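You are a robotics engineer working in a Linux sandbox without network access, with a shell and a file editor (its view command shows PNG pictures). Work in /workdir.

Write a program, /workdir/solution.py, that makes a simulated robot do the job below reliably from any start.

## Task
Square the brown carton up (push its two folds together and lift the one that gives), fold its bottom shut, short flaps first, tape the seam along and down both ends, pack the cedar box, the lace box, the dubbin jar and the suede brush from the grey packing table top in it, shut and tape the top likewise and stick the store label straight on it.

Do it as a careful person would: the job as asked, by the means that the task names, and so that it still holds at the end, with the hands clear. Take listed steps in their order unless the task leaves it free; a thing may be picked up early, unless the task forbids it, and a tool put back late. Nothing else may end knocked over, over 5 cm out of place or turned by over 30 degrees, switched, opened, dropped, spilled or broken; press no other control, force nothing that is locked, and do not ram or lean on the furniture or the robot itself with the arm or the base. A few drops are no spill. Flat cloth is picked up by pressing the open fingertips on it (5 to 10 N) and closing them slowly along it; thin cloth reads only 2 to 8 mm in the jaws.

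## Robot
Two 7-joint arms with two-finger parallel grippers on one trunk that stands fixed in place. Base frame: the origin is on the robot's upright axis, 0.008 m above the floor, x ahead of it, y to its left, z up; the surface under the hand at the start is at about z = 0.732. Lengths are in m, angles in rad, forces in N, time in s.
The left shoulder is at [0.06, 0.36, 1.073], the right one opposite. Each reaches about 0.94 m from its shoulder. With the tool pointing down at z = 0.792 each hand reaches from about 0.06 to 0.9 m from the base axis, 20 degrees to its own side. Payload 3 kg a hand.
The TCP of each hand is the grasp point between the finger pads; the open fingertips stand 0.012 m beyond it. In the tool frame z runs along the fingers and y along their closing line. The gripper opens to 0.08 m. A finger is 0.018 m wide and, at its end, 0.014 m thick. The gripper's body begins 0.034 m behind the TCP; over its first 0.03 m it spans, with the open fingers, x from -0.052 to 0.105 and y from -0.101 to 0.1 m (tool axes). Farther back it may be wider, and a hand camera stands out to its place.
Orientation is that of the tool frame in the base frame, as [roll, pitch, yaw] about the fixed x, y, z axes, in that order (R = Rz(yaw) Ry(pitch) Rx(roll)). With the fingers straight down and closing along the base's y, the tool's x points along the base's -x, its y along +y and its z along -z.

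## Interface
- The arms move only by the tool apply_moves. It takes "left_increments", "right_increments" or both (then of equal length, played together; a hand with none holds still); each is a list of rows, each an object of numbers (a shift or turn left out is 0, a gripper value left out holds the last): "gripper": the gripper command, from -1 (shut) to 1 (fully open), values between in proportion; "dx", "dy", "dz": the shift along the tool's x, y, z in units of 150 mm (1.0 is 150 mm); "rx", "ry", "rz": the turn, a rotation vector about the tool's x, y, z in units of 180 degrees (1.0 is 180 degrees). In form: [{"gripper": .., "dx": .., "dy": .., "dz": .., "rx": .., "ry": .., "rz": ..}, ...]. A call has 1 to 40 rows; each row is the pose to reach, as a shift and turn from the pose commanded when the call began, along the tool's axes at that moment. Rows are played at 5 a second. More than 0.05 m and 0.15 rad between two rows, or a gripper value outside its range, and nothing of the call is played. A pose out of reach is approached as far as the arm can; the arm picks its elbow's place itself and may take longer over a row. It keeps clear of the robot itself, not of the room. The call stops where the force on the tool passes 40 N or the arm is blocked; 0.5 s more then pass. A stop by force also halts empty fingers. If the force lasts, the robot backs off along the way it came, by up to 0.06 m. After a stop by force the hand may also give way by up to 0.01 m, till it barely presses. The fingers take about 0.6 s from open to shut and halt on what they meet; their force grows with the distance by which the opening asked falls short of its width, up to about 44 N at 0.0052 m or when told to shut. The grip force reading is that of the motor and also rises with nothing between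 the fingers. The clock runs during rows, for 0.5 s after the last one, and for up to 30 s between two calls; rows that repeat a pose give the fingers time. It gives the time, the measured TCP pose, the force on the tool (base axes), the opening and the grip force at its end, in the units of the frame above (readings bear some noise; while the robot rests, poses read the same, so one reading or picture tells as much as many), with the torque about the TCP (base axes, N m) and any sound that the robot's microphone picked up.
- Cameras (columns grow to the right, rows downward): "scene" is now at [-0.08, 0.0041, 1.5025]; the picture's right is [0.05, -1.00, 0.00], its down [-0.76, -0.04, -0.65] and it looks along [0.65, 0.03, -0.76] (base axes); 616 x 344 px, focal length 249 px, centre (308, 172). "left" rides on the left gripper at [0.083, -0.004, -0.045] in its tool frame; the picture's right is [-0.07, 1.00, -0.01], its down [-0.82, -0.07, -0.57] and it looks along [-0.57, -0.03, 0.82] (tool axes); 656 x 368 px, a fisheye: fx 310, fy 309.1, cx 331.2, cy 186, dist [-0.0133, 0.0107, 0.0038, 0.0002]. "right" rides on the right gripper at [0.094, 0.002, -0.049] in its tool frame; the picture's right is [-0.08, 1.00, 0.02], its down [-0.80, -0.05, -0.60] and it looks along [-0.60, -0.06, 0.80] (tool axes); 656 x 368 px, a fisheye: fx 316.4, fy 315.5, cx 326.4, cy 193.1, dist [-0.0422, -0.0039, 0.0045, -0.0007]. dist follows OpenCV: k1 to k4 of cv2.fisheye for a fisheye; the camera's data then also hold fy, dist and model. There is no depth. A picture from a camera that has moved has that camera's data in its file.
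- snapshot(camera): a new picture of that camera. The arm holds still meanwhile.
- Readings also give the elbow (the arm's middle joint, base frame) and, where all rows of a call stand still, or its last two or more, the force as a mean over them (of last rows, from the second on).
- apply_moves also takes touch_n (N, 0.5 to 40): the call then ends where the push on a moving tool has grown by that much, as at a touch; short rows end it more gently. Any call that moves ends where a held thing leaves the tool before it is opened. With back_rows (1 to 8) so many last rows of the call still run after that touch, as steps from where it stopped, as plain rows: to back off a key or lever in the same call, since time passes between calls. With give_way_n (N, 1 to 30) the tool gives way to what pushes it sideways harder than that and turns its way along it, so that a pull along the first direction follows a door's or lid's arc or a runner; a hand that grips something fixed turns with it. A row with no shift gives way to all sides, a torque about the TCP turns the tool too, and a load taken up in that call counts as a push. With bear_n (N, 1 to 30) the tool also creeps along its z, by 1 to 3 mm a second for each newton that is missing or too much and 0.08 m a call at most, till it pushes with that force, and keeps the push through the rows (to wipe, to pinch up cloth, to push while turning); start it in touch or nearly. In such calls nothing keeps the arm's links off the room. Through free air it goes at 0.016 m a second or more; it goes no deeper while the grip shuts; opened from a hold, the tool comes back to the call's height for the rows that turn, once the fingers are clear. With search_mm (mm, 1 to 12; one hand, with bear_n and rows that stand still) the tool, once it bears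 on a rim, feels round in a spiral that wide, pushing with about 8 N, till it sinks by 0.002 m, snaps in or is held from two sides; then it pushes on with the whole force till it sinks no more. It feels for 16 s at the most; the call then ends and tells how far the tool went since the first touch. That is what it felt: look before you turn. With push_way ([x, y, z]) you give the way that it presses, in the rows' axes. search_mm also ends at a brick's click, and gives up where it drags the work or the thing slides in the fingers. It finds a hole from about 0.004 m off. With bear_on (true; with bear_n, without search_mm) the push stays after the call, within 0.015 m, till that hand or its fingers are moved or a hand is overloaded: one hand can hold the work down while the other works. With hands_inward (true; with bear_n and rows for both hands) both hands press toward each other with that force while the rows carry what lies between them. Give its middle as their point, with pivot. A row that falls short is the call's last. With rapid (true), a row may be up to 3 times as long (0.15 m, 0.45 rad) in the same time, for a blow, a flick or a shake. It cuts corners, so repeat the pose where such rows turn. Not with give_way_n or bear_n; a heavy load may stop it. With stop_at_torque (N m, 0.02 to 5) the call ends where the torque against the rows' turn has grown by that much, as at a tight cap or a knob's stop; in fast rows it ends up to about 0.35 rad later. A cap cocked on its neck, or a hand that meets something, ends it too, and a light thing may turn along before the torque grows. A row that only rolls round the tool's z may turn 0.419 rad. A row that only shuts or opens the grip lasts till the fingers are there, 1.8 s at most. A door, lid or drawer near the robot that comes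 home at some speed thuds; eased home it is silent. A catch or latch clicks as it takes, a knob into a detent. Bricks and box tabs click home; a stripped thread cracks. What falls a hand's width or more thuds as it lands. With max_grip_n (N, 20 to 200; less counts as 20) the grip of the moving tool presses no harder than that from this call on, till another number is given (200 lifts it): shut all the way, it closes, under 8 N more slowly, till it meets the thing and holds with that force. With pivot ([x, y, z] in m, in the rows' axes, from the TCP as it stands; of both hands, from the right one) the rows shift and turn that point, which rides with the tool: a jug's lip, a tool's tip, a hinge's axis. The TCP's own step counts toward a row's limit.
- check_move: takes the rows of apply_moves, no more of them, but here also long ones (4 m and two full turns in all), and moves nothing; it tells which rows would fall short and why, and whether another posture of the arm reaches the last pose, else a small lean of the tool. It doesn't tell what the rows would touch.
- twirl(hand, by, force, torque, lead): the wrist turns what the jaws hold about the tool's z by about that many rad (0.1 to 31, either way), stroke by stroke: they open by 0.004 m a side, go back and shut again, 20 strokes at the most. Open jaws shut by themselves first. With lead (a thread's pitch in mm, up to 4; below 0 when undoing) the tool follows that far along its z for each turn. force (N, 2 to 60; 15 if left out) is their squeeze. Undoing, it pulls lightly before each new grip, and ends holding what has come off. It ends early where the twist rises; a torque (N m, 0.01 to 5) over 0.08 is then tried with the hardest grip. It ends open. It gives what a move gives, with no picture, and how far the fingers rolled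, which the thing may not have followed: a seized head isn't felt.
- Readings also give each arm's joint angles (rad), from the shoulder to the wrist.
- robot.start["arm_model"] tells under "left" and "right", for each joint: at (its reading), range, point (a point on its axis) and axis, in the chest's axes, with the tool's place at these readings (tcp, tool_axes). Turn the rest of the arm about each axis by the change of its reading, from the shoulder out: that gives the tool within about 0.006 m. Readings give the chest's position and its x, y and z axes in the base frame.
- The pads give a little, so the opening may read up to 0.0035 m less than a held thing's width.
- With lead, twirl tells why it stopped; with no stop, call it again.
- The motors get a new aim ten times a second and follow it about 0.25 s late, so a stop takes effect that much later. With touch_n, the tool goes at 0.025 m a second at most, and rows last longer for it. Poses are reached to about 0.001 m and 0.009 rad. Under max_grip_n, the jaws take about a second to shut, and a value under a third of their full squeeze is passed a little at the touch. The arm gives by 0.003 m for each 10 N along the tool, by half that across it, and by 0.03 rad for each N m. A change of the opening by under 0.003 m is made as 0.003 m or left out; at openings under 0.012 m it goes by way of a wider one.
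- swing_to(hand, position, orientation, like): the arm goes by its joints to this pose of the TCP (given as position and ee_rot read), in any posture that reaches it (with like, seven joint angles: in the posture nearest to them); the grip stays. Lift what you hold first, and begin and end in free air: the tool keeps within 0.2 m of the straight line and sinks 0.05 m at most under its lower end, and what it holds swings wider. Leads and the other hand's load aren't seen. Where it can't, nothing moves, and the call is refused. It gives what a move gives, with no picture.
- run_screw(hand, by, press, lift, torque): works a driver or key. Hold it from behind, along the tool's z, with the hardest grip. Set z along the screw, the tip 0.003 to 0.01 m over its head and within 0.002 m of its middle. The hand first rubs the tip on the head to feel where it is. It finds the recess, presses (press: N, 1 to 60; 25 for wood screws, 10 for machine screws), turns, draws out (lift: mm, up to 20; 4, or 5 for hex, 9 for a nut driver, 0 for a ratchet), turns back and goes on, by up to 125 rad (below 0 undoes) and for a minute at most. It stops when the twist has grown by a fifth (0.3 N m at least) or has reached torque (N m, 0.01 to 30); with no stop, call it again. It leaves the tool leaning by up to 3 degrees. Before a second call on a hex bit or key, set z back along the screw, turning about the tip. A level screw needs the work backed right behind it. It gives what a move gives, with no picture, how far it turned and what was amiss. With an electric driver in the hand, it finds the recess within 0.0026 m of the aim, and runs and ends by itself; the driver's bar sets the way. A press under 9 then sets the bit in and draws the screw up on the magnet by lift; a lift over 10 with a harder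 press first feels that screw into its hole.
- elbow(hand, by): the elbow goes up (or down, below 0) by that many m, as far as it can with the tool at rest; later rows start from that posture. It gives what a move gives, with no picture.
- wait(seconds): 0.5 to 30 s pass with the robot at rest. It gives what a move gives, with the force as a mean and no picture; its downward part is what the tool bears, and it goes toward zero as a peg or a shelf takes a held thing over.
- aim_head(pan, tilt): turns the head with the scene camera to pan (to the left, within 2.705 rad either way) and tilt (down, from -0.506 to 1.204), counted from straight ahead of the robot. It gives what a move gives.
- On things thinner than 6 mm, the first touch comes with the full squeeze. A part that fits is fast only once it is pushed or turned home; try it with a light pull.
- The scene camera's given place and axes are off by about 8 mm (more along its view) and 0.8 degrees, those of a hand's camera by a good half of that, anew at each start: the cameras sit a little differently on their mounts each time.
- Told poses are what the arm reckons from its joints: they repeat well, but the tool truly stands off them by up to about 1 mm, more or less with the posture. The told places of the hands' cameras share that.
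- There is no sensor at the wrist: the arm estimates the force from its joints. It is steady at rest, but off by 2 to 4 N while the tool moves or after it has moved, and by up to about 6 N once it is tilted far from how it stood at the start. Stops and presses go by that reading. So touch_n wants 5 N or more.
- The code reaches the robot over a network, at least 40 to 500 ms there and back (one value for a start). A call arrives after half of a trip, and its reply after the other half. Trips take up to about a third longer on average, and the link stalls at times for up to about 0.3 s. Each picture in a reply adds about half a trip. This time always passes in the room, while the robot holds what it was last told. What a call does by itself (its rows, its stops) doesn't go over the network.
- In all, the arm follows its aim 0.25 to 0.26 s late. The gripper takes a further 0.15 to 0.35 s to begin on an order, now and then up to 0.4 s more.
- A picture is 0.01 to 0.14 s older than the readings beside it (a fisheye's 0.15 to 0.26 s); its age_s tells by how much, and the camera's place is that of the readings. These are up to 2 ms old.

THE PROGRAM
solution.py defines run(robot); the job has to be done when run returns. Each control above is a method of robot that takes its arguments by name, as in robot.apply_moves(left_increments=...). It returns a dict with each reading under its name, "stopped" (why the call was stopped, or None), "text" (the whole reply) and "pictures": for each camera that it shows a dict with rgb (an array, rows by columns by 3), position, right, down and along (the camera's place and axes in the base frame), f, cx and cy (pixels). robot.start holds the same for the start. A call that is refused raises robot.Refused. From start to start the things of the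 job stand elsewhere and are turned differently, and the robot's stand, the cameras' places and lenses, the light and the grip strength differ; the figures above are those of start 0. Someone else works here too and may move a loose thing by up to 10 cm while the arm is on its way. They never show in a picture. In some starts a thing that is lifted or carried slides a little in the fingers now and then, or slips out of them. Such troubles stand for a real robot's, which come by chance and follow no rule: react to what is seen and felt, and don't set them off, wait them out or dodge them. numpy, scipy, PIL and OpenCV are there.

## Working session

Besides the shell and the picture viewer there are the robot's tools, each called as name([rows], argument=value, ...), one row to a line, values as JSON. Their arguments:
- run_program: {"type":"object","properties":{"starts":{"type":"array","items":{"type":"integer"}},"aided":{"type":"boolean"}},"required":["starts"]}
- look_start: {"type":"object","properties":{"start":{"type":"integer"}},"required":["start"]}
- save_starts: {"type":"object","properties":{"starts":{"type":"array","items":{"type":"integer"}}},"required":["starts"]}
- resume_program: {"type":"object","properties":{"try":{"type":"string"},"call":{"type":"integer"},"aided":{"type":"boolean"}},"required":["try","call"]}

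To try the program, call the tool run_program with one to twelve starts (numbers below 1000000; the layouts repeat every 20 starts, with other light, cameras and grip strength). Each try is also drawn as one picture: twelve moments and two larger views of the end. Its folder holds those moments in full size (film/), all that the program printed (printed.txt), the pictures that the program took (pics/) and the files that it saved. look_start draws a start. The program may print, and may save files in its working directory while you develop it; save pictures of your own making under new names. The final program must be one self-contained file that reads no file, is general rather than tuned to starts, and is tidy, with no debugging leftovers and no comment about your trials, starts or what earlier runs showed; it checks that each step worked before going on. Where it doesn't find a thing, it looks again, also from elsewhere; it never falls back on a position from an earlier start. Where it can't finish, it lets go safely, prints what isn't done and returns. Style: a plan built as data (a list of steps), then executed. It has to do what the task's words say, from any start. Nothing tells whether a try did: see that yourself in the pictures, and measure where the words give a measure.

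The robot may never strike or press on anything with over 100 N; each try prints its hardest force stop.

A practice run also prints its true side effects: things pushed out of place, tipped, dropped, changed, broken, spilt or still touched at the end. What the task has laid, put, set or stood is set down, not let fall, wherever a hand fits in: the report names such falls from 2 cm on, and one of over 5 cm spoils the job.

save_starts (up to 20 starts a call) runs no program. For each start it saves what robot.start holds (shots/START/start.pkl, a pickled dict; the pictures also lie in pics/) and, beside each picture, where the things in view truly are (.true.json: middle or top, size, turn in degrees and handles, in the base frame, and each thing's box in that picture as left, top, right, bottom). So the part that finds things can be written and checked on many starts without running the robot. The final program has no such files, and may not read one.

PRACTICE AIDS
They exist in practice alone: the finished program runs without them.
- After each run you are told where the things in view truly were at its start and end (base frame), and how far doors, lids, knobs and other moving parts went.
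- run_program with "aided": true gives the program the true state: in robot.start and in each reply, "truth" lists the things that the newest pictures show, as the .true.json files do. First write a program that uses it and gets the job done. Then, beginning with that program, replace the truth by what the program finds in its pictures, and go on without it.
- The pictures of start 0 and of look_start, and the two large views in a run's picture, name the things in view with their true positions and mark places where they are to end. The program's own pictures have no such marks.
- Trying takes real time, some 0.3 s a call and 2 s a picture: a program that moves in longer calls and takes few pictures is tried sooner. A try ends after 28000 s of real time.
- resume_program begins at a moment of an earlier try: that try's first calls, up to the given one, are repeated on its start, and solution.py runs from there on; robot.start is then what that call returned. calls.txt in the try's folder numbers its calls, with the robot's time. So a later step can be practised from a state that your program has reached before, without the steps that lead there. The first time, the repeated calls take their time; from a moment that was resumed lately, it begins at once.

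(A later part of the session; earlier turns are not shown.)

```bash
cd /workdir && sed -n 298,315p src/60_steps.py; cat src/00_head.py src/20_arms.py src/30_poses.py
```

```text
def roll_tape(bench, face, seat):
    """Roll the tape up the far end, along the seam and down the near end, while the left hand holds the flaps shut."""
    arms, r, end = bench.arms, ROLLER_RADIUS, LONG / 2 + BOARD

    def roll(*stages, **options):
        """Tells how far the roller then stands off its aim (along, up)."""
        arms.move('right', *[taping(face, *stage, seat) for stage in stages], **options)
        log('ROLL', stages[-1][2], 'aim', (np.array(stages[-1][:2]) * 1000).round(1), 'give', ((face.local(gun_in_hand(arms.pose('right'), seat, GUN_ROLLER))[::2] - stages[-1][:2]) * 1000).round(1))  # DEV
        return face.local(gun_in_hand(arms.pose('right'), seat, GUN_ROLLER))[::2] - stages[-1][:2]

    def press(touch, way, pitch, newtons, give):
        """Press the roller on where it is to touch, judging the force by the arm's give (m per N). Tells how deep it is aimed."""
        def lag(depth):
            return -roll((*np.add(touch, np.multiply(way, depth)), pitch), step=0.004, hold=1) @ way

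        free, depth = lag(-0.01), 0.001
"""Make up the brown carton, pack it, tape it and label it.

The job is the list PLAN at the end of this file; run() carries it out step by step.
Lengths are in metres and angles in degrees, unless a name says otherwise.
"""
import contextlib
import functools
import itertools
import re
from collections import namedtuple

import cv2
import numpy as np
from scipy import ndimage
from scipy.spatial import ConvexHull, cKDTree
from scipy.spatial.transform import Rotation

X, Y, Z = np.eye(3)
HANDS = ('left', 'right')
SIDE = {'left': 1, 'right': -1}

# The carton: its creases, its flaps and its board.
LONG, SHORT, WALL, FLAP, BOARD = 0.22, 0.15, 0.101, 0.076, 0.0035
FLAT_LENGTH, TUBE_LENGTH, FLAT_THICKNESS, FLAT_ANGLE = LONG + SHORT, WALL + 2 * FLAP, 0.012, 2
RIM_ON_FLAPS, RIM_UPRIGHT = 0.176, 0.1025      # height of the upper long flaps' creases

# About how far the upper flaps (right long, far short, left long, near short) are folded in at each stage.
OPEN, SHORTS_IN, HALF_SHUT, SHUT = (0, 0, 0, 0), (0, 58, 0, 58), (48, 90, 44, 90), (90, 90, 90, 90)
SPREAD, SPREAD_SHORTS_IN = (-50, 0, -50, 0), (-50, 58, -50, 58)

# The goods: their size; how far from the middle, how deep and at what lean they are gripped;
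# and the roll, tilt and place (e, s, up) of the hand that sets them down in the carton.
Good = namedtuple('Good', 'size grip stow')
GOODS = {'suede brush': Good((0.11, 0.036, 0.032), (0.02, 0.004, 17), (-33, 25, 0.0, 0.017, 0.053)),
         'cedar box': Good((0.1, 0.05, 0.036), (0.015, 0.004, 12), (0, 20, 0.004, 0.013, 0.05)),
         'lace box': Good((0.095, 0.04, 0.026), (0.008, 0.004, 15), (-33, 15, -0.004, 0.008, 0.072)),
         'dubbin jar': Good((0.052, 0.052, 0.044), (0.0, 0.008, 8), (0, 8, 0.003, 0.002, 0.083))}

# The tape gun, in its own frame: x toward the nose, z along the roll's axle.
GUN_WIDTH, ROLLER_RADIUS = 0.058, 0.0125
GUN_HANDLE_Y, GUN_ROLLER = -0.017, np.array([0.141, -0.05, GUN_WIDTH / 2])
GUN_SEAT = (-0.029, 0.033)           # x and z of the grip on the handle, with a finger against the roll
HIGH_GUN_SEAT = (-0.029, 0.042)      # keeps the palm above the label feeder

LABEL_LENGTH, LABEL_WIDTH, FEEDER_HEIGHT = 0.09, 0.06, 0.075
LABEL_OFF_SEAM = -0.036      # the label goes on the right long flap
FIXTURES = ('blue store box', 'green store box', 'leaflet', 'tape gun', 'label')
TABLE_WIDTH, TABLE_HEIGHT = 1.2, 0.74      # the height is a first guess, till it is measured


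class Trouble(Exception):
    """A step did not go as it should."""


class Blocked(Trouble):
    """A move was stopped or fell short."""


class Slipped(Trouble):
    """What the hand held is no longer in it."""


def expect(condition, complaint):
    if not condition:
        raise Trouble(complaint)


# ---------------------------------------------------------------- the arms

ROW_LIMIT, JAW_LIMIT = 40, 0.08
Hold = namedtuple('Hold', 'least_width put_back')
WRIST_STOP = {'left': -40, 'right': 55}     # camera heading that a wrist cannot turn through


def tip_and_twist(hand, R):
    """An orientation as the tipping of the fingers and the twist about them (rad)."""
    z = R[:, 2]
    tipping = unit(np.cross(-Z, z)) * np.arccos(np.clip(-z[2], -1, 1))
    twist = heading(Rotation.from_rotvec(-tipping).apply(R[:, 0]))
    twist = (twist - WRIST_STOP[hand]) % 360 + WRIST_STOP[hand]
    return np.array([tipping[0], tipping[1], np.radians(twist)])


def orientation(angles):
    return Rotation.from_rotvec([angles[0], angles[1], 0]).as_matrix() @ upright(np.degrees(angles[2]))


def angle_between(A, B):
    return Rotation.from_matrix(A.T @ B).magnitude()


class Arms:
    """Moves the hands along poses given in the base frame."""

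    def __init__(self, robot):
        self.robot = robot
        self.readings = dict(robot.start)
        self.aim = {hand: self.pose(hand) for hand in HANDS}      # what each hand was last told
        self.holds = dict.fromkeys(HANDS)                         # what each hand holds

    def pose(self, hand):
        R = Rotation.from_euler('xyz', self.readings[hand + '_ee_rot']).as_matrix()
        return Pose(np.array(self.readings[hand + '_position'], float), R)

    def width(self, hand):
        return float(self.readings[hand + '_gripper_width'])

    def force(self, hand):
        return np.array(self.readings[hand + '_ft_force'], float)

    def call(self, control, **arguments):
        reply = getattr(self.robot, control)(**arguments)
        self.readings.update(reply)
        return reply

    def rows(self, paths, step, turn):
        """Paths cut into rows of at most that step (m) and turn (rad), in time with each other."""
        rows = {hand: [] for hand in paths}
        last = {hand: np.r_[self.aim[hand].p, tip_and_twist(hand, self.aim[hand].R)] for hand in paths}
        for poses in zip(*paths.values()):
            goal = {hand: np.r_[pose.p, tip_and_twist(hand, pose.R)] for hand, pose in zip(paths, poses)}
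            gaps = [goal[hand] - last[hand] for hand in paths]
            count = max(max(np.linalg.norm(d[:3]) / step, (np.hypot(*d[3:5]) + abs(d[5])) / turn) for d in gaps)
            count = max(1, int(np.ceil(count - 1e-6)))
            for hand, pose in zip(paths, poses):
                for v in np.linspace(last[hand], goal[hand], count + 1)[1:]:
                    rows[hand].append(Pose(v[:3], orientation(v[3:]), pose.width))
            last = goal
        return rows

    def increments(self, rows):
        arguments = {}
        for hand, poses in rows.items():
            start, coded = self.aim[hand], []
            for pose in poses:
                shift = start.R.T @ (pose.p - start.p) / 0.15
                turn = Rotation.from_matrix(start.R.T @ pose.R).as_rotvec() / np.pi
                row = dict(zip(('dx', 'dy', 'dz', 'rx', 'ry', 'rz'), map(float, [*shift, *turn])))
                if pose.width is not None:
                    row['gripper'] = float(np.clip(2 * pose.width / JAW_LIMIT - 1, -1, 1))
                coded.append(row)
            arguments[hand + '_increments'] = coded
        return arguments

    def go(self, paths, step=0.04, turn=0.14, hold=0, **options):
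        """Play {hand: poses}. Returns whether a touch that was asked for ended the move."""
        rows = {hand: poses + poses[-1:] * hold for hand, poses in self.rows(paths, step, turn).items()}
        alarms = 0
        while any(rows.values()):
            count = min(len(list(itertools.takewhile(lambda pose: angle_between(self.aim[hand].R, pose.R) < 2.9,
                                                     poses[:ROW_LIMIT]))) for hand, poses in rows.items())
            reply = self.call('apply_moves', **self.increments({h: r[:count] for h, r in rows.items()}), **options)
            reason = reply['stopped'] or ('out of reach' if 'out of reach' in reply['text'] else None)
            for hand, poses in rows.items():
                self.aim[hand] = self.pose(hand) if reason else poses[count - 1].jaws(None)
            for hand in rows:
                self.check_hold(hand)
            if reason and 'left the tool' in reason and alarms < 3:
                alarms += 1
                row = re.search(r'row (\d+)', reason)
                count = int(row.group(1)) - 1 if row else count
            elif reason and 'touch_n' in options and 'out of reach' not in reason:
                return True
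            elif reason:
                raise Blocked(reason)
            rows = {hand: poses[count:] for hand, poses in rows.items()}
        return False

    def move(self, hand, *poses, **options):
        return self.go({hand: poses}, **options)

    def both(self, *pairs, **options):
        """Play (left pose, right pose) pairs."""
        return self.go(dict(zip(HANDS, zip(*pairs))), **options)

    def shift(self, hand, by, width=None, **options):
        return self.move(hand, self.aim[hand].moved(by).jaws(width), **options)

    def settle(self, *hands):
        """In free air a hand is where it was told to be."""
        for hand in hands:
            self.aim[hand] = self.pose(hand)

    def straighten(self, hand):
        """The elbow wanders as an arm works: bring it back in line with the hand, which stays where it is."""
        q, aim = self.readings[hand + '_joint angles'], self.aim[hand]
        if abs(q[2]) > 0.25:
            with contextlib.suppress(self.robot.Refused):
                self.call('swing_to', hand=hand, position=aim.p.tolist(), like=[float(v) for v in (q[0] + q[2], 0, 0, *q[3:])],
                          orientation=Rotation.from_matrix(aim.R).as_euler('xyz').tolist())

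    def shut(self, hand, force=200):
        """Shut the jaws, and tell how wide they stay."""
        self.shift(hand, 0, width=0, hold=4, max_grip_n=force)
        return self.width(hand)

    def pinch_flap(self, hand):
        expect(self.shut(hand) > 0.001, 'the flap is not between the fingers')
        self.holds[hand] = Hold(0.001, lambda: self.release(hand, 0.04))

    def check_hold(self, hand):
        if self.holds[hand] and self.width(hand) < self.holds[hand].least_width:
            self.holds[hand] = None
            raise Slipped(f'the {hand} hand is empty')

    def release(self, hand, *widths):
        self.holds[hand] = None
        self.move(hand, *[self.aim[hand].jaws(width) for width in widths], hold=2, max_grip_n=200)

    def bear(self, hand, newtons):
        """Press down with that force; it stays on while the other hand works."""
        aim = self.aim[hand]
        self.move(hand, aim, hold=5, bear_n=newtons, bear_on=True, push_way=[float(v) for v in aim.R.T @ -Z])
        self.aim[hand] = Pose(self.pose(hand).p - 0.0003 * newtons * Z, aim.R)


# ---------------------------------------------------------------- where the hands go

TIP = 0.011      # from the TCP to the fingertips


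def fingertip(point, R, width, edge=0, side=0.0):
    """The pose that puts the fingertips on a point: edge 1 is their camera side, -1 the other."""
    return Pose(point - R @ [0.009 * edge, side, TIP], R, width)


def sliding(flat, hold, up):
    """Both hands side by side on the flat carton."""
    line = flat.shifted(*hold[:2], turn=hold[2])
    return tuple(fingertip(line(0, 0.1 * side, FLAT_THICKNESS + up), pointing(-Z, side * line.s), 0) for side in (1, -1))


def at_folds(flat, a, b, tilt_a, tilt_b):
    """Both hands against the folds of the lying carton, which are at a and b (along, up)."""
    return tuple(fingertip(flat(along - FLAT_LENGTH / 2, 0, up), leaning(inward, tilt, -inward), 0, edge=-1)
                 for (along, up), tilt, inward in ((a, tilt_a, flat.e), (b, tilt_b, -flat.e)))


def prising(flat, angle, squeeze, up=0.0, bite=0.0):
    """The folds pushed together and the right one lifted, till the walls stand at that angle.

    The fingertips' edges have to meet the folds level with the creases, or the carton locks; bite raises the right one.
    """
    return at_folds(flat, (squeeze / 2, up + BOARD + 0.001),
                    (LONG + SHORT * cos(angle) - squeeze / 2, up + BOARD + 0.0013 + SHORT * sin(angle) + bite), 7, 12)


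def overbending(flat, angle, slope, tilt_a, tilt_b, squeeze, lift):
    """The open carton between the hands, with the line between its folds rising at that slope."""
    diagonal = np.array([LONG + SHORT * cos(angle), SHORT * sin(angle)])
    rocked = max(heading(diagonal) - slope, 0)
    a = np.array([LONG - LONG * cos(rocked), LONG * sin(rocked) + lift + BOARD])
    b = a + (np.linalg.norm(diagonal) - squeeze) * np.array([cos(slope), sin(slope)])
    return at_folds(flat, a, b, tilt_a, tilt_b)


# Angle between the walls, slope between the folds, lean of each hand, squeeze and lift.
OVERBENDING = ((55, 12, 12, 12, 0.003, 0.004), (70, 5, 18, 14, 0.002, 0.006), (90, 0, 25, 16, 0.001, 0.008),
               (108, 0, 31, 16, 0, 0.008), (126, 0, 40, 16, 0, 0.008))
CARRYING = (115, 0, 33, 16, 0, 0.05)
EASING = ((115, 0, 33, 16, 0, 0.015), (115, 12, 38, 12, 0, 0.004), (105, 18, 36, 12, 0, 0.002), (95, 22, 32, 12, 0, 0.002),
          (85, 25, 27, 12, 0, 0.002), (75, 27, 21, 12, 0, 0.002))


def upending(tube, height, angle, lift, width=0):
    """The right hand on the upper bottom flap of the lying tube, which is tipped up by that angle."""
    turn = rot(-tube.e, angle)
    middle = tube(0, 0, TUBE_LENGTH / 2 * sin(angle) + (height / 2 + 0.002) * cos(angle) + lift)
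    return Pose(middle + turn @ (-(TUBE_LENGTH / 2 - 0.02) * tube.s + height / 2 * Z),
                turn @ pointing(tube.s, tube.e), width)


def on_flap(crease, inward, angle, radius, off):
    """A point off the outer face of a flap that is folded inward by that angle."""
    return crease + radius * (sin(angle) * inward + cos(angle) * Z) + off * (sin(angle) * Z - cos(angle) * inward)


def on_bottom_short_flaps(rim, angle, off=0.0, up=0.0):
    """Both hands on the short flaps of the carton that stands crosswise, leaning out past its upright long flaps."""
    return tuple(Pose(on_flap(rim(end * LONG / 2, -0.008, up - BOARD), -end * rim.e, angle, 0.042, 0.0175 + off),
                      leaning(-end * rim.e, 42, -rim.s), 0) for end in (-1, 1))


def on_top_short_flaps(rim, angle, off=0.0, up=0.0):
    """The left hand on the far short flap and the right on the near one, equally far from the creases."""
    poses = []
    for end, tilt in ((1, 10), (-1, 40)):
        inward = -end * rim.e
        R = leaning(inward, tilt, end * rim.s)
        bulk = 0.014 * abs((cos(angle) * inward - sin(angle) * Z) @ R[:, 1])
        radius = np.interp(angle, [0, 30, 80], [0.068 - 0.014 * sin(tilt), 0.066 - 0.014 * sin(tilt + 30), 0.043])
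        poses.append(fingertip(on_flap(rim(end * LONG / 2, 0, up - BOARD), inward, angle, radius, bulk + off), R, 0))
    return tuple(poses)


def holding_short_flaps(rim, up):
    return Pose(rim(0, 0.04, up + 0.002), pointing(-Z, rim.s), JAW_LIMIT)


def on_long_flap(rim, hand, angle, up=0.0, by_edge=False):
    """A hand on the long flap on its side. The right one ends nearly upright, to hold the carton.

    An empty carton would slide from a plain push, so there the sloping fingertips press on the flap's edge.
    """
    inward = -SIDE[hand] * rim.s
    e, last_tilt = {'left': (0.0, 33), 'right': (0.03, 13)}[hand]
    tilt = np.interp(angle, [-25, 0, 57, 90] if by_edge else [-20, 20, 57, 90], [33 * by_edge, 33, 33, last_tilt])
    R = leaning(inward, tilt, -inward)
    off = BOARD + 0.018 * sin(max(0, angle + tilt - 90))
    if by_edge:
        radius, off = np.interp(angle, [0, 12, 35, 55, 90], [0.083, 0.079, 0.077, 0.072, 0.06]), off * ramp(angle, 0, 40)
    else:
        radius = np.interp(angle, [-25, -10, 50, 90], [FLAP, 0.066, 0.066, 0.055])
    point = on_flap(rim(e, SIDE[hand] * SHORT / 2, up), inward, angle, radius, off)
    return fingertip(point + R[:, 2] * TIP * ramp(angle, -10, -25), R, JAW_LIMIT, edge=-1)


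def holding_long_flaps(face, up, width):
    return fingertip(face(-0.07, 0, up), leaning(face.e, 10, -face.e), width, edge=1)


def pressing(face, e, s, up, width=0, tilt=10):
    """The left fingertips on the carton's upper face."""
    return fingertip(face(e, s, up), leaning(-face.s, tilt, face.s), width, edge=1)


def spreading(rim, angle, radius=0.062):
    """Both hands inside the long flaps, which are bent outward by that angle."""
    return tuple(Pose(on_flap(rim(0, side * SHORT / 2), side * rim.s, angle, radius, 0.017),
                      leaning(-side * rim.s, 18 - 10 * ramp(angle, 0, 45), side * rim.s), 0) for side in (1, -1))


def holding_gun(origin, axes, seat=GUN_SEAT):
    return Pose(origin + axes @ [seat[0], GUN_HANDLE_Y, seat[1]], axes @ pointing(-Z, -X))


def gun_in_hand(hand, seat, points):
    """Where points of the gun are, with the hand at that pose."""
    grip = holding_gun(0, np.eye(3), seat)
    return hand.world((points - grip.p) @ grip.R)


def rearing_gun(place, share, seat=GUN_SEAT):
    """The gun part of the way from lying at a place to hanging nose down.

    Its nose stays just over the table meanwhile: held out level, its weight would twist it in the fingers.
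    """
    axes = rot(Z, place.yaw * (1 - share)) @ rot(Y, 75 * share) @ rot(X, 90 * share ** 1.5)
    pose = holding_gun(0, axes, seat)
    lowest = (corners_of(KINDS['tape gun'].solids) @ axes[2]).min()
    into_reach = np.clip(0.55 - place.origin[0], -0.15, 0.06) * share
    return Pose(place(seat[0] + into_reach, GUN_HANDLE_Y, pose.p[2] - lowest + 0.003 * (share > 0)), pose.R)


def taping(face, e, up, pitch, seat=GUN_SEAT):
    """The gun over the seam, nose down by that pitch, with the roller's axle at (e, up)."""
    axes = rot(face.s, pitch) @ np.column_stack([face.e, Z, -face.s])
    return holding_gun(face(e, 0, up) - axes @ GUN_ROLLER, axes, seat)


def clamping(place, angle, below, squeeze, lift):
    """Both hands against the long walls, that far below the taped face, with the carton turned over by that angle."""
    half = (RIM_ON_FLAPS + BOARD) / 2
    turn, tilt = rot(place.s, angle), 13 * (1 - angle / 90)
    middle = place(0, 0, (LONG / 2 + BOARD) * abs(sin(angle)) + half * abs(cos(angle)) + lift)
    edge = -1 if tilt > 0 else 1
    poses = []
    for inward in (-place.s, place.s):
        point = -0.05 * place.e + (half - below - 0.009 * edge) * Z - inward * (SHORT / 2 + BOARD + 0.001 - squeeze)
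        poses.append(fingertip(middle + turn @ point, turn @ leaning(inward, 90 - tilt, -Z), JAW_LIMIT, edge))
    return tuple(poses)


def reaching_in(place, roll, tilt, e, s, up, width=None):
    """The left hand in the open carton, with its palm lengthwise between the short walls."""
    R = rot(place.s, -roll) @ rot(place.e, tilt) @ pointing(-Z, place.s)
    return Pose(place(e + 0.074 * (R[:, 2] @ place.e), s, up), R, width)


def gripping(name, place, turn, lean=None):
    """The left hand round one of the goods, with its camera turned by that angle from the thing's length."""
    (_, width, height), (off_middle, depth, packing_lean), _ = GOODS[name]
    along = place.shifted(turn=turn)
    return Pose(along(off_middle, 0, height - depth), leaning(along.e, packing_lean if lean is None else lean, along.e),
                width + 0.024)


def dragging(name, place, turn):
    return fingertip(place(z=GOODS[name].size[2]), upright(place.yaw + turn), 0)


def peeling(label, side, slant, out, up, width):
    """The right hand at a front corner of the label, with its lower pad that far outside it and above the feeder.

    The fingers come from that side, or slant from there toward the front.
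    """
    toward = -side * label.s * cos(slant) - label.e * sin(slant)
    R = leaning(toward, 57, side * np.cross(Z, toward))
    pad = label(0.0355 + 0.003 * sin(slant), side * 0.026, FEEDER_HEIGHT + up) - out * toward
    return Pose(pad + R[:, 1] * np.sign(R[2, 1]) * width / 2, R, width)


def laying_label(spot, side, slant, up, width, back=0.0, dip=3):
    """The right hand that holds the label by that corner, level over a spot."""
    toward = spot.s * cos(slant) + side * spot.e * sin(slant)
    return Pose(spot(-side * 0.0355, -LABEL_WIDTH / 2, up + width / 2) - back * toward,
                rot(spot.s, dip * side) @ pointing(toward, side * np.cross(Z, toward)), width)
```

```bash
cd /workdir && cat src/45_shapes.py src/50_layout.py
```

```text
# ---------------------------------------------------------------- what things look like

def fingers(width, margin=0.0):
    """The two fingers in the tool frame."""
    inner, half = width / 2 - margin, 0.0095 + margin
    section = [(inner, TIP + margin), (inner + 0.014 + 2 * margin, TIP + margin), (inner + 0.024 + 2 * margin, -0.036), (inner, -0.036)]
    return [prism([(-half, side * y, z) for y, z in section], (2 * half, 0, 0)) for side in (1, -1)]


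@functools.lru_cache(None)
def hand_points(width):
    """Points that outline a hand in the tool frame: fingers, palm, plug, camera and wrist."""
    return wireframe(fingers(width) + [block(0.042, 0.204, -0.06, foot=-0.035), block(0.06, 0.204, -0.105, foot=-0.06),
                                       block(0.024, 0.03, -0.09, -0.04, foot=-0.045),
                                       block(0.04, 0.034, -0.09, 0.099, foot=-0.052), drum(0.05, -0.27, foot=-0.105)])


def carton_panels(angle, lower, upper):
    """Walls and flaps about the carton's middle, with the long walls along x and the creases between them along z.

    angle is that between the walls. lower and upper tell how far the flaps are folded in, in the order -y, +x, +y, -x.
    """
    slant = SHORT / 2 * np.array([cos(angle), sin(angle), 0])
    corners = [-LONG / 2 * X - slant, LONG / 2 * X - slant, LONG / 2 * X + slant, -LONG / 2 * X + slant]
    panels = []
    for k, (start, end) in enumerate(zip(corners, corners[1:] + corners[:1])):
        along = unit(end - start)
        out = np.array([along[1], -along[0], 0])
        crease, slot = WALL / 2 - BOARD * (k % 2), (0.001, 0.004)[k % 2] * along
        panels.append(prism([start - crease * Z, end - crease * Z, end + crease * Z, start + crease * Z], BOARD * out))
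        for up, fold in ((-Z, lower[k]), (Z, upper[k])):
            a, b = start + slot + crease * up, end - slot + crease * up
            reach = (FLAP - 0.001) * (cos(fold) * up - sin(fold) * out)
            panels.append(prism([a, b, b + reach, a + reach], BOARD * (cos(fold) * out + sin(fold) * up)))
    return panels


class Carton(namedtuple('Carton', 'place stance angle flaps', defaults=[90, OPEN])):
    """The carton: 'lying' on a long wall, 'on flaps' with its bottom up, 'on end' or 'upright', and its upper flaps."""

    @property
    def rim(self):
        return self.place.shifted(z=RIM_UPRIGHT if self.stance == 'upright' else RIM_ON_FLAPS)

    @property
    def face(self):
        return self.rim.shifted(z=BOARD)

    @property
    def solids(self):
        panels = np.array(carton_panels(self.angle, SHUT if self.stance == 'upright' else OPEN, self.flaps))
        if self.stance == 'lying':
            return self.place.put(panels[..., [0, 2, 1]] + (BOARD + SHORT / 2 * sin(self.angle)) * Z)
        if self.stance == 'on end':
            return self.place.put(panels[..., [2, 1, 0]] + [(FLAP - BOARD) / 2, 0, LONG / 2 + BOARD])
        return self.rim.put(panels - WALL / 2 * Z)


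def box_kind(tint, length, width, height):
    return Kind([(tint, 1, border(length - 0.005, width - 0.005, height)),
                 (tint, -0.5, patch(length - 0.03, width - 0.03, height)),
                 (tint, -1, border(length + 0.05, width + 0.05, height))],
                0.005, 180, 0.12, [block(length, width, height)], tint)


def store_box_kind(tint):
    return Kind([(tint, 1, patch(0.21, 0.28, 0.138)), (tint, -1, patch(0.15, 0.37, 0.138, count=(5, 2))),
                 (tint, 1, patch(0, 0.28, 0.012, e=-0.115, count=(1, 8))),
                 (tint, -1, patch(0, 0.28, 0, e=-0.135, count=(1, 8)))],
                0.012, 50, 0.6, [block(0.24, 0.31, 0.14)])


def leaflet_marks(up, weight, *lefts):
    return 'tan', weight, lattice(up * cos(63), lefts, up * sin(63))[0]


# How a thing is found and what room it takes: its marks, the grain and the turns of the search for them, the least
# score that counts, its solids, and the tint and the solids (if others) whose outline tells its place exactly.
Kind = namedtuple('Kind', 'marks cell sweep least solids tint outline', defaults=[None, None])
KINDS = {
    'table': Kind(
        [('grey', 1, patch(0, TABLE_WIDTH - 0.04, 0, e=0.02, count=(1, 30))),
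         ('grey', -1, patch(0, TABLE_WIDTH - 0.04, 0, e=-0.035, count=(1, 30))),
         ('grey', 0.5, patch(0.3, TABLE_WIDTH - 0.04, 0, e=0.17, count=(8, 2))),
         ('grey', -0.5, patch(0.3, TABLE_WIDTH + 0.04, 0, e=0.17, count=(8, 2)))],
        0.016, 70, 0.3, []),
    'blue store box': store_box_kind('blue'),
    'green store box': store_box_kind('green'),
    'leaflet': Kind(
        [leaflet_marks(0.05, 1, 0.125, 0.1, 0.075, -0.065, -0.1, -0.135), leaflet_marks(0.05, -1, 0.18, 0.02, -0.02, -0.18),
         leaflet_marks(0.0, -0.5, 0.1, 0, -0.1), leaflet_marks(0.095, -0.5, 0.15, 0.05, -0.12, -0.15),
         leaflet_marks(0.135, 1, 0.15, 0.05, -0.05), leaflet_marks(0.225, 0.5, 0.15, 0.05, -0.05, -0.15)],
        0.012, 70, 0.8, [prism([(0, -0.21, 0), (0.195, -0.21, 0), (0.136, -0.21, 0.268)], 0.42 * Y)], 'white'),
    'flat carton': Kind(
        [('tan', 1, patch(0.33, 0.21, FLAT_THICKNESS, count=(7, 5))),
         ('tan', -1, border(0.41, 0.29, FLAT_THICKNESS, count=(10, 8)))],
        0.015, 180, 0.5, Carton(ORIGIN, 'lying', FLAT_ANGLE).solids, 'tan'),
    'tape gun': Kind(
        [('scarlet', 1, ring(0.025, 0.056, 0.036, 0.009)), ('orange', 1, ring(0.046, 0.056, 0.036, 0.009)),
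         ('scarlet', 1, patch(0.11, 0.008, 0.044, -0.09, -0.017, (8, 2)))],
        0.008, 360, 1.2,
        [drum(0.055, GUN_WIDTH, 0.036, 0.009), block(0.135, 0.022, 0.044, -0.087, GUN_HANDLE_Y),
         block(0.085, 0.038, 0.055, 0.108, -0.041)],
        'scarlet', [drum(0.037, 0.056, 0.036, 0.009, 0.055), block(0.13, 0.022, 0.044, -0.088, -0.017, 0.014)]),
    'label': Kind(
        [('dark', 1, patch(0.02, 0.09, FEEDER_HEIGHT, e=-0.068)), ('dark', 1, patch(0.07, 0.088, FEEDER_HEIGHT, -0.04, 0, (5, 2))),
         ('grey', 1, patch(0.05, 0.045, FEEDER_HEIGHT, e=0.012)), ('green', 0.5, patch(0.004, 0.045, FEEDER_HEIGHT, -0.033, 0, (2, 6)))],
        0.007, 360, 1.2, [block(0.115, 0.12, FEEDER_HEIGHT, e=-0.04)],
        'white', [block(LABEL_LENGTH, LABEL_WIDTH, FEEDER_HEIGHT, foot=FEEDER_HEIGHT - 0.0005)]),
    'cedar box': box_kind('red', *GOODS['cedar box'].size),
    'lace box': box_kind('blue', *GOODS['lace box'].size),
    'dubbin jar': Kind(
        [('green', 1, ring(0.021, 0.044)), ('green', -1, ring(0.055, 0.044))],
        0.005, 1, 0.25, [drum(0.026, 0.044)], 'green'),
    'suede brush': Kind(
        [('wood', 1, patch(0.09, 0.022, 0.032, count=(8, 3))), ('wood', -1, border(0.145, 0.08, 0.032))],
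        0.005, 180, 0.35, [block(*GOODS['suede brush'].size)], 'tan', [block(0.108, 0.035, 0.03, foot=0.014)]),
}


def relocated(views, carton):
    """The carton at the place near its last one where the views show most of it."""
    corners = corners_of(carton._replace(place=ORIGIN).solids)
    points = np.unique((corners + 0.015 * unit(corners.mean(0) - corners)).round(2), axis=0)
    marks = [('tan', 1, point[None]) for point in points]
    return carton._replace(place=search(views, marks, carton.place, (0.15, 0.15), range(-50, 51, 5), 0.01)[0])


def fit_carton(views, guess):
    """The carton that is like the guess and lies best on the edges in the views."""
    def carton_of(values):
        return Carton(Place([*values[:2], guess.place.origin[2]], values[2]), guess.stance, values[3], values[4:])

    flap_doubts = [1 if flap > 85 or guess.stance == 'lying' else 10 for flap in guess.flaps]
    fit = fit_outline(views, lambda values: carton_of(values).solids, [*guess.place.values[[0, 1, 3]], guess.angle, *guess.flaps],
                      [0.02, 0.02, 8, 2 if guess.angle > 84 else 8, *flap_doubts], 'tan')
    return fit._replace(values=carton_of(fit.values))


def find(name, views, around, reach, allowed=lambda points: True):
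    """Where the views show that thing within reach (e, s) of a place, or None."""
    kind, false_leads = KINDS[name], []
    step = np.degrees(2 * kind.cell / max(np.linalg.norm(points[:, :2], axis=1).max() for _, _, points in kind.marks))

    def open_to_search(points):
        return allowed(points) & np.all([np.linalg.norm(points - lead, axis=-1) > 0.04 for lead in false_leads], axis=0)

    for _ in range(4):
        lead, _ = search(views, kind.marks, around, reach, np.arange(-kind.sweep / 2, kind.sweep / 2, step), kind.cell, open_to_search)
        place, score = search(views, kind.marks, lead, [3 * kind.cell] * 2, np.linspace(-step, step, 9), kind.cell / 2)
        place.info = (score, 0)  # DEV
        if score < kind.least:
            break
        if not kind.tint:
            return place
        fit = fit_outline(views, lambda v: Place(v[:3], v[3]).put(kind.outline or kind.solids), place.values,
                          [0.02, 0.02, 0.0002, 8], kind.tint, spans=(2 * kind.cell, kind.cell, 0.003, 0.002))
        if fit.agreement > 0.33:
            place = Place(fit.values[:3], fit.values[3]); place.info = (score, fit.agreement); return place  # DEV
            return Place(fit.values[:3], fit.values[3])
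        false_leads.append(lead.origin)
    return None


# ---------------------------------------------------------------- making room

SHOULDER = {hand: np.array([0.06, 0.36 * SIDE[hand], 1.073]) for hand in HANDS}
ARM_FOLDED, ARM_STRETCHED = 0.22, 0.712      # from the shoulder to the wrist
CROSSWISE = -90                               # turn of the lying and of the newly stood carton from the work place


def slack(hand, points, directions):
    """How much an arm has to spare, folding or stretching, with its TCP at the points and its fingers along the directions."""
    arm = points - 0.207 * directions - SHOULDER[hand]
    axial = (arm * directions).sum(-1)
    length = np.hypot(axial, np.sqrt((arm ** 2).sum(-1) - axial ** 2) - 0.088)
    return np.min(np.minimum(length - ARM_FOLDED, ARM_STRETCHED - length))


def within_reach(hand, pose):
    """A pose in free air, shifted toward the shoulder or away from it as far as the arm needs."""
    inward = unit((SHOULDER[hand] - pose.p) * [1, 1, 0])
    shifts = sorted(np.arange(-0.3, 0.3, 0.005), key=abs)
    return max((pose.moved(shift * inward) for shift in shifts), key=lambda pose: min(slack(hand, pose.p, pose.R[:, 2]), 0.01))


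def slack_at(place, poses):
    """The least slack of {hand: poses} that are given about the origin and carried out at that place."""
    return min(slack(hand, place.world([pose.p for pose in path]), np.array([pose.R[:, 2] for pose in path]) @ place.axes)
               for hand, path in poses.items())


def ease(hand, pose, solids):
    """The least margin that a pose leaves: to the solids, to the arm's reach and to the stops of the wrist."""
    twist = np.degrees(tip_and_twist(hand, pose.R)[2])
    from_middle = abs(twist - heading(pose.p - SHOULDER[hand]) - 180 + 45 * SIDE[hand])
    from_stop = min(160 - from_middle, abs(wrap(twist - WRIST_STOP[hand])))
    return min(clearance(pose.world(hand_points(pose.width)), solids), slack(hand, pose.p, pose.R[:, 2]), from_stop / 1000)


def underside(*clouds):
    """Of many points, the lowest over each small square of the table."""
    points = np.vstack(clouds)
    points = points[np.argsort(points[:, 2])]
    return points[np.unique(np.rint(points[:, :2] / 0.015), axis=0, return_index=True)[1]]


def swept(poses):
    return [pose.world(hand_points(pose.width or 0)) for path in poses.values() for pose in path]


def on_table(table, points):
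    """How far points lie inside the table's front and side edges."""
    local = table.local(points)
    return np.minimum(local[..., 0], TABLE_WIDTH / 2 - np.abs(local[..., 1]))


def lack(margin, wanted):
    return (np.maximum(wanted - np.asarray(margin), 0) / 0.01) ** 2


def lying_place(work):
    """Where the squared carton is laid down, far enough out for the right hand to get in front of it."""
    return work.shifted(0.02, turn=CROSSWISE)


def squaring_needs():
    """The poses that squaring up takes, and the room, about the flat carton."""
    pairs = [prising(ORIGIN, 2, -0.02), prising(ORIGIN, 2, 0.012), prising(ORIGIN, 45, 0),
             *(overbending(ORIGIN, *stage) for stage in OVERBENDING[::2])]
    poses = dict(zip(HANDS, zip(*pairs)))
    return poses, underside(patch(FLAT_LENGTH, TUBE_LENGTH, 0, count=(13, 9)), *swept(poses))


@functools.lru_cache(None)
def working_needs():
    """The poses that all later steps take, and the room, about the work place."""
    rim, tube = ORIGIN.shifted(z=RIM_UPRIGHT), lying_place(ORIGIN)
    pairs = [clamping(ORIGIN, angle, below, squeeze, 0) for below, angles in ((0.025, range(0, 91, 15)), (0.088, range(90, 181, 15)))
             for angle in angles for squeeze in (0, -0.015)]
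    pairs += [overbending(tube.shifted(0.035), *EASING[-1]), overbending(tube.shifted(0.015), *EASING[-1]), spreading(rim, 105)]
    pairs += [tuple(on_long_flap(rim, hand, -80) for hand in HANDS)]
    pairs += [on_top_short_flaps(rim, angle, 0.02) for angle in (0, 119)]
    guns = [taping(ORIGIN.shifted(z=height + BOARD), *stage) for height in (RIM_ON_FLAPS, RIM_UPRIGHT)
            for stage in ((0.14, -0.055, 88), (0.14, 0.03, 88), (0.1, 0.13, 88), (-0.135, 0.012, 40), (-0.138, -0.05, 18))]
    left, right = zip(*pairs)
    poses = {'left': left, 'right': [*right, *guns, upending(tube, 0.14, 0, 0), upending(tube, 0.14, 90, 0.02)]}
    gun = wireframe(KINDS['tape gun'].solids)
    cartons = [wireframe(Carton(tube, 'lying', 66).solids), wireframe(Carton(ORIGIN, 'upright', 90, (-105, 0, -105, 0)).solids),
               *(ring(radius, 0, count=32) for radius in np.arange(0.01, 0.17, 0.03))]
    return poses, underside(*swept(poses), *(gun_in_hand(pose, GUN_SEAT, gun) for pose in guns), *cartons)


def sliding_path(start, goal, count=7):
    """The flat carton on its way; it gets clear of its neighbours before most of the turn."""
    return [start.toward(goal, min(1.5 * share, 1), share ** 1.5) for share in np.linspace(0, 1, count)]


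def sliding_hold(path):
    """Where on the flat carton (e, s, turn) the fingertips can best follow it along that path."""
    middle = path[0].toward(path[-1], 0.5)
    turn = heading(middle.origin) / 2 - middle.yaw

    def merit(hold):
        tips = np.abs([pose.p[:2] for pose in sliding(ORIGIN, hold, 0)])
        on_sheet = np.min([FLAT_LENGTH / 2 - 0.022, TUBE_LENGTH / 2 - 0.022] - tips)
        reach = min(slack(hand, pose.p, -Z) for place in path for hand, pose in zip(HANDS, sliding(place, hold, 0.05)))
        return 10 * min(on_sheet, 0) + min(reach, 0.03) - 0.05 * np.hypot(*hold[:2])

    return max(itertools.product(np.arange(-0.1, 0.11, 0.02), np.arange(-0.1, 0.11, 0.02), [turn]), key=merit)


def solids_of(things, names):
    return [solid for name in names for solid in things[name].put(KINDS[name].solids)]


def in_the_way(things, name, room):
    return clearance(room, solids_of(things, [name])) < 0.015


def cheapest(places, first_costs, further_cost):
    """The place of the least whole cost; the further cost is worked out only where it can matter."""
    best, least = None, np.inf
    for k in np.argsort(first_costs)[:600]:
        if first_costs[k] >= least:
            break
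        cost = first_costs[k] + further_cost(places[k])
        if cost < least:
            best, least = places[k], cost
    return best


def choose_work_place(things):
    table, (poses, room) = things['table'], working_needs()
    fixtures = solids_of(things, FIXTURES)
    places = [Place((x, y, table.origin[2]), yaw)
              for x in np.arange(0.49, 0.63, 0.01) for y in np.arange(0.02, 0.3, 0.01) for yaw in np.arange(0, max(7, 80 * y - 3), 3)]
    wrists = np.array([pose.p - 0.207 * pose.R[:, 2] for pose in poses['right']])
    costs = [lack(slack_at(place, poses), 0.025) + lack(on_table(table, place.world(patch(LONG, SHORT, 0))).min(), 0.02)
             + lack(np.linalg.norm((place.world(wrists) - SHOULDER['left'])[:, :2], axis=1).min(), 0.25)
             + 8 * np.linalg.norm(place.origin[:2] - (0.55, 0.08)) + 0.05 * abs(place.yaw - 4) for place in places]
    at_gun = np.vstack([rearing_gun(things['tape gun'].shifted(e), share).world(hand_points(0.05))
                        for e, share in ((-0.017, 0), (0, 0), (0, 0.25), (0, 0.5), (0, 1))])
    held_shut = [block(LONG + 0.01, SHORT + 0.01, 0.4), block(0.15, 0.21, 0.4, -0.11)]
    return cheapest(places, costs, lambda place: lack(clearance(place.world(room), fixtures), 0.03)
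                    + lack(clearance(at_gun, place.put(held_shut)), 0.025)
                    + 0.3 * sum(in_the_way(things, name, place.world(room)) for name in GOODS))


def choose_squaring_place(things, flat, work):
    table, (poses, room) = things['table'], squaring_needs()
    fixtures, sheet = solids_of(things, FIXTURES), border(FLAT_LENGTH, TUBE_LENGTH, 0.01, (14, 8))
    gap = min(clearance(flat.world(sheet), fixtures), 0.01)
    staying = [name for name in GOODS if not in_the_way(things, name, work.world(working_needs()[1]))]
    places = [flat] + [Place(work(e, s), yaw) for e in np.arange(-0.1, 0.11, 0.02) for s in np.arange(-0.1, 0.15, 0.01)
                       for yaw in range(-120, -59, 10)]
    costs = [lack(slack_at(place, poses), 0.03) + lack(on_table(table, place.world(patch(0.4, WALL, 0))).min(), 0.025)
             + 3 * place.distance(work) + (wrap(place.yaw + 85) / 40) ** 4 + 0.4 * (place is not flat)
             + place.distance(flat) + abs(wrap(place.yaw - flat.yaw)) / 200 for place in places]

    def further_cost(place):
        way = np.vstack([step.world(sheet) for step in sliding_path(flat, place)])
        return (lack(clearance(place.world(room), fixtures), 0.022) + lack(clearance(way, fixtures), gap)
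                + 0.3 * sum(in_the_way(things, name, np.vstack([way, place.world(room)])) for name in staying))

    return cheapest(places, costs, further_cost)


def room_needed(flat, squaring, work):
    sheet = patch(FLAT_LENGTH, TUBE_LENGTH, 0, count=(13, 9))
    return underside(work.world(working_needs()[1]), squaring.world(squaring_needs()[1]),
                     *(step.world(sheet) for step in sliding_path(flat, squaring)))


def grip_turns(name):
    return range(0, 360, 30 if name == 'dubbin jar' else 180)


def easiest_grip(name, place, solids):
    """The turn of the hand that takes a thing best for packing, and the margin that it leaves."""
    margins = {turn: ease('left', gripping(name, place, turn), solids) for turn in grip_turns(name)}
    turn = max(margins, key=lambda turn: min(margins[turn], 0.02) - abs(wrap(place.yaw + turn - 90)) / 1e5)
    return turn, margins[turn]


def round_open_carton(things, name, work):
    """What stands on the table when a thing's turn to be packed has come."""
    order = list(GOODS)
    return solids_of(things, [*FIXTURES, *order[order.index(name) + 1:]]) + work.put([block(LONG + 0.03, SHORT + 0.15, RIM_UPRIGHT + FLAP)])


def can_stay(things, name, room, work):
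    return not in_the_way(things, name, room) and easiest_grip(name, things[name], round_open_carton(things, name, work))[1] > 0.007


def possible_grips(name, place, solids, margin):
    """The turns and leans with which the hand can take a thing, leaving that margin."""
    return [(turn, lean) for lean in (8, 0, 20, -15, 32, -30) for turn in grip_turns(name)
            if ease('left', gripping(name, place, turn, lean), solids) > margin]


def choose_parking(things, name, solids, room, work, margin):
    """The nearest spot out of the way from which a thing can be packed, with the turn and lean of a grip to get it there."""
    table, place, shape = things['table'], things[name], wireframe(KINDS[name].solids)
    later, grips = round_open_carton(things, name, work), possible_grips(name, place, solids, margin)[:8]
    spots = [table.shifted(e, s, turn=turn) for e in np.arange(0.05, 0.5, 0.02) for s in np.arange(-0.1, 0.56, 0.02)
             for turn in range(0, 360, 30)]
    low = cKDTree(room[room[:, 2] < table.origin[2] + GOODS[name].size[2] + 0.007, :2])
    for spot in sorted(spots, key=lambda spot: spot.distance(place) + abs(wrap(spot.yaw - place.yaw)) / 2000) if grips else ():
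        points = spot.world(shape)
        if (on_table(table, points).min() > 0.015 + margin and low.query(points[:, :2])[0].min() > 0.025
                and clearance(points, solids) > 0.012 + 2 * margin and easiest_grip(name, spot, later)[1] > 0.016):
            for grip in grips:
                if ease('left', gripping(name, spot, *grip), solids) > margin:
                    return spot, grip
    return None


def choose_drag(name, place, solids):
    """The nearest spot with room for a grip to which a thing can be dragged, and the turn of the hand that drags it."""
    shape = wireframe(KINDS[name].solids)
    gap = min(clearance(place.world(shape), solids), 0.008)
    turn = max(range(0, 360, 10), key=lambda turn: ease('left', dragging(name, place, turn), solids))
    for length, way in itertools.product(np.arange(0.02, 0.15, 0.01), range(0, 360, 15)):
        path = [place.shifted(far * cos(way), far * sin(way)) for far in np.linspace(length, 0, 5)]
        if (all(clearance(spot.world(shape), solids) >= gap for spot in path) and possible_grips(name, path[0], solids, 0.015)
                and all(ease('left', dragging(name, spot, turn), solids) > 0 for spot in path)):
            return path[0], turn
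    return None
```

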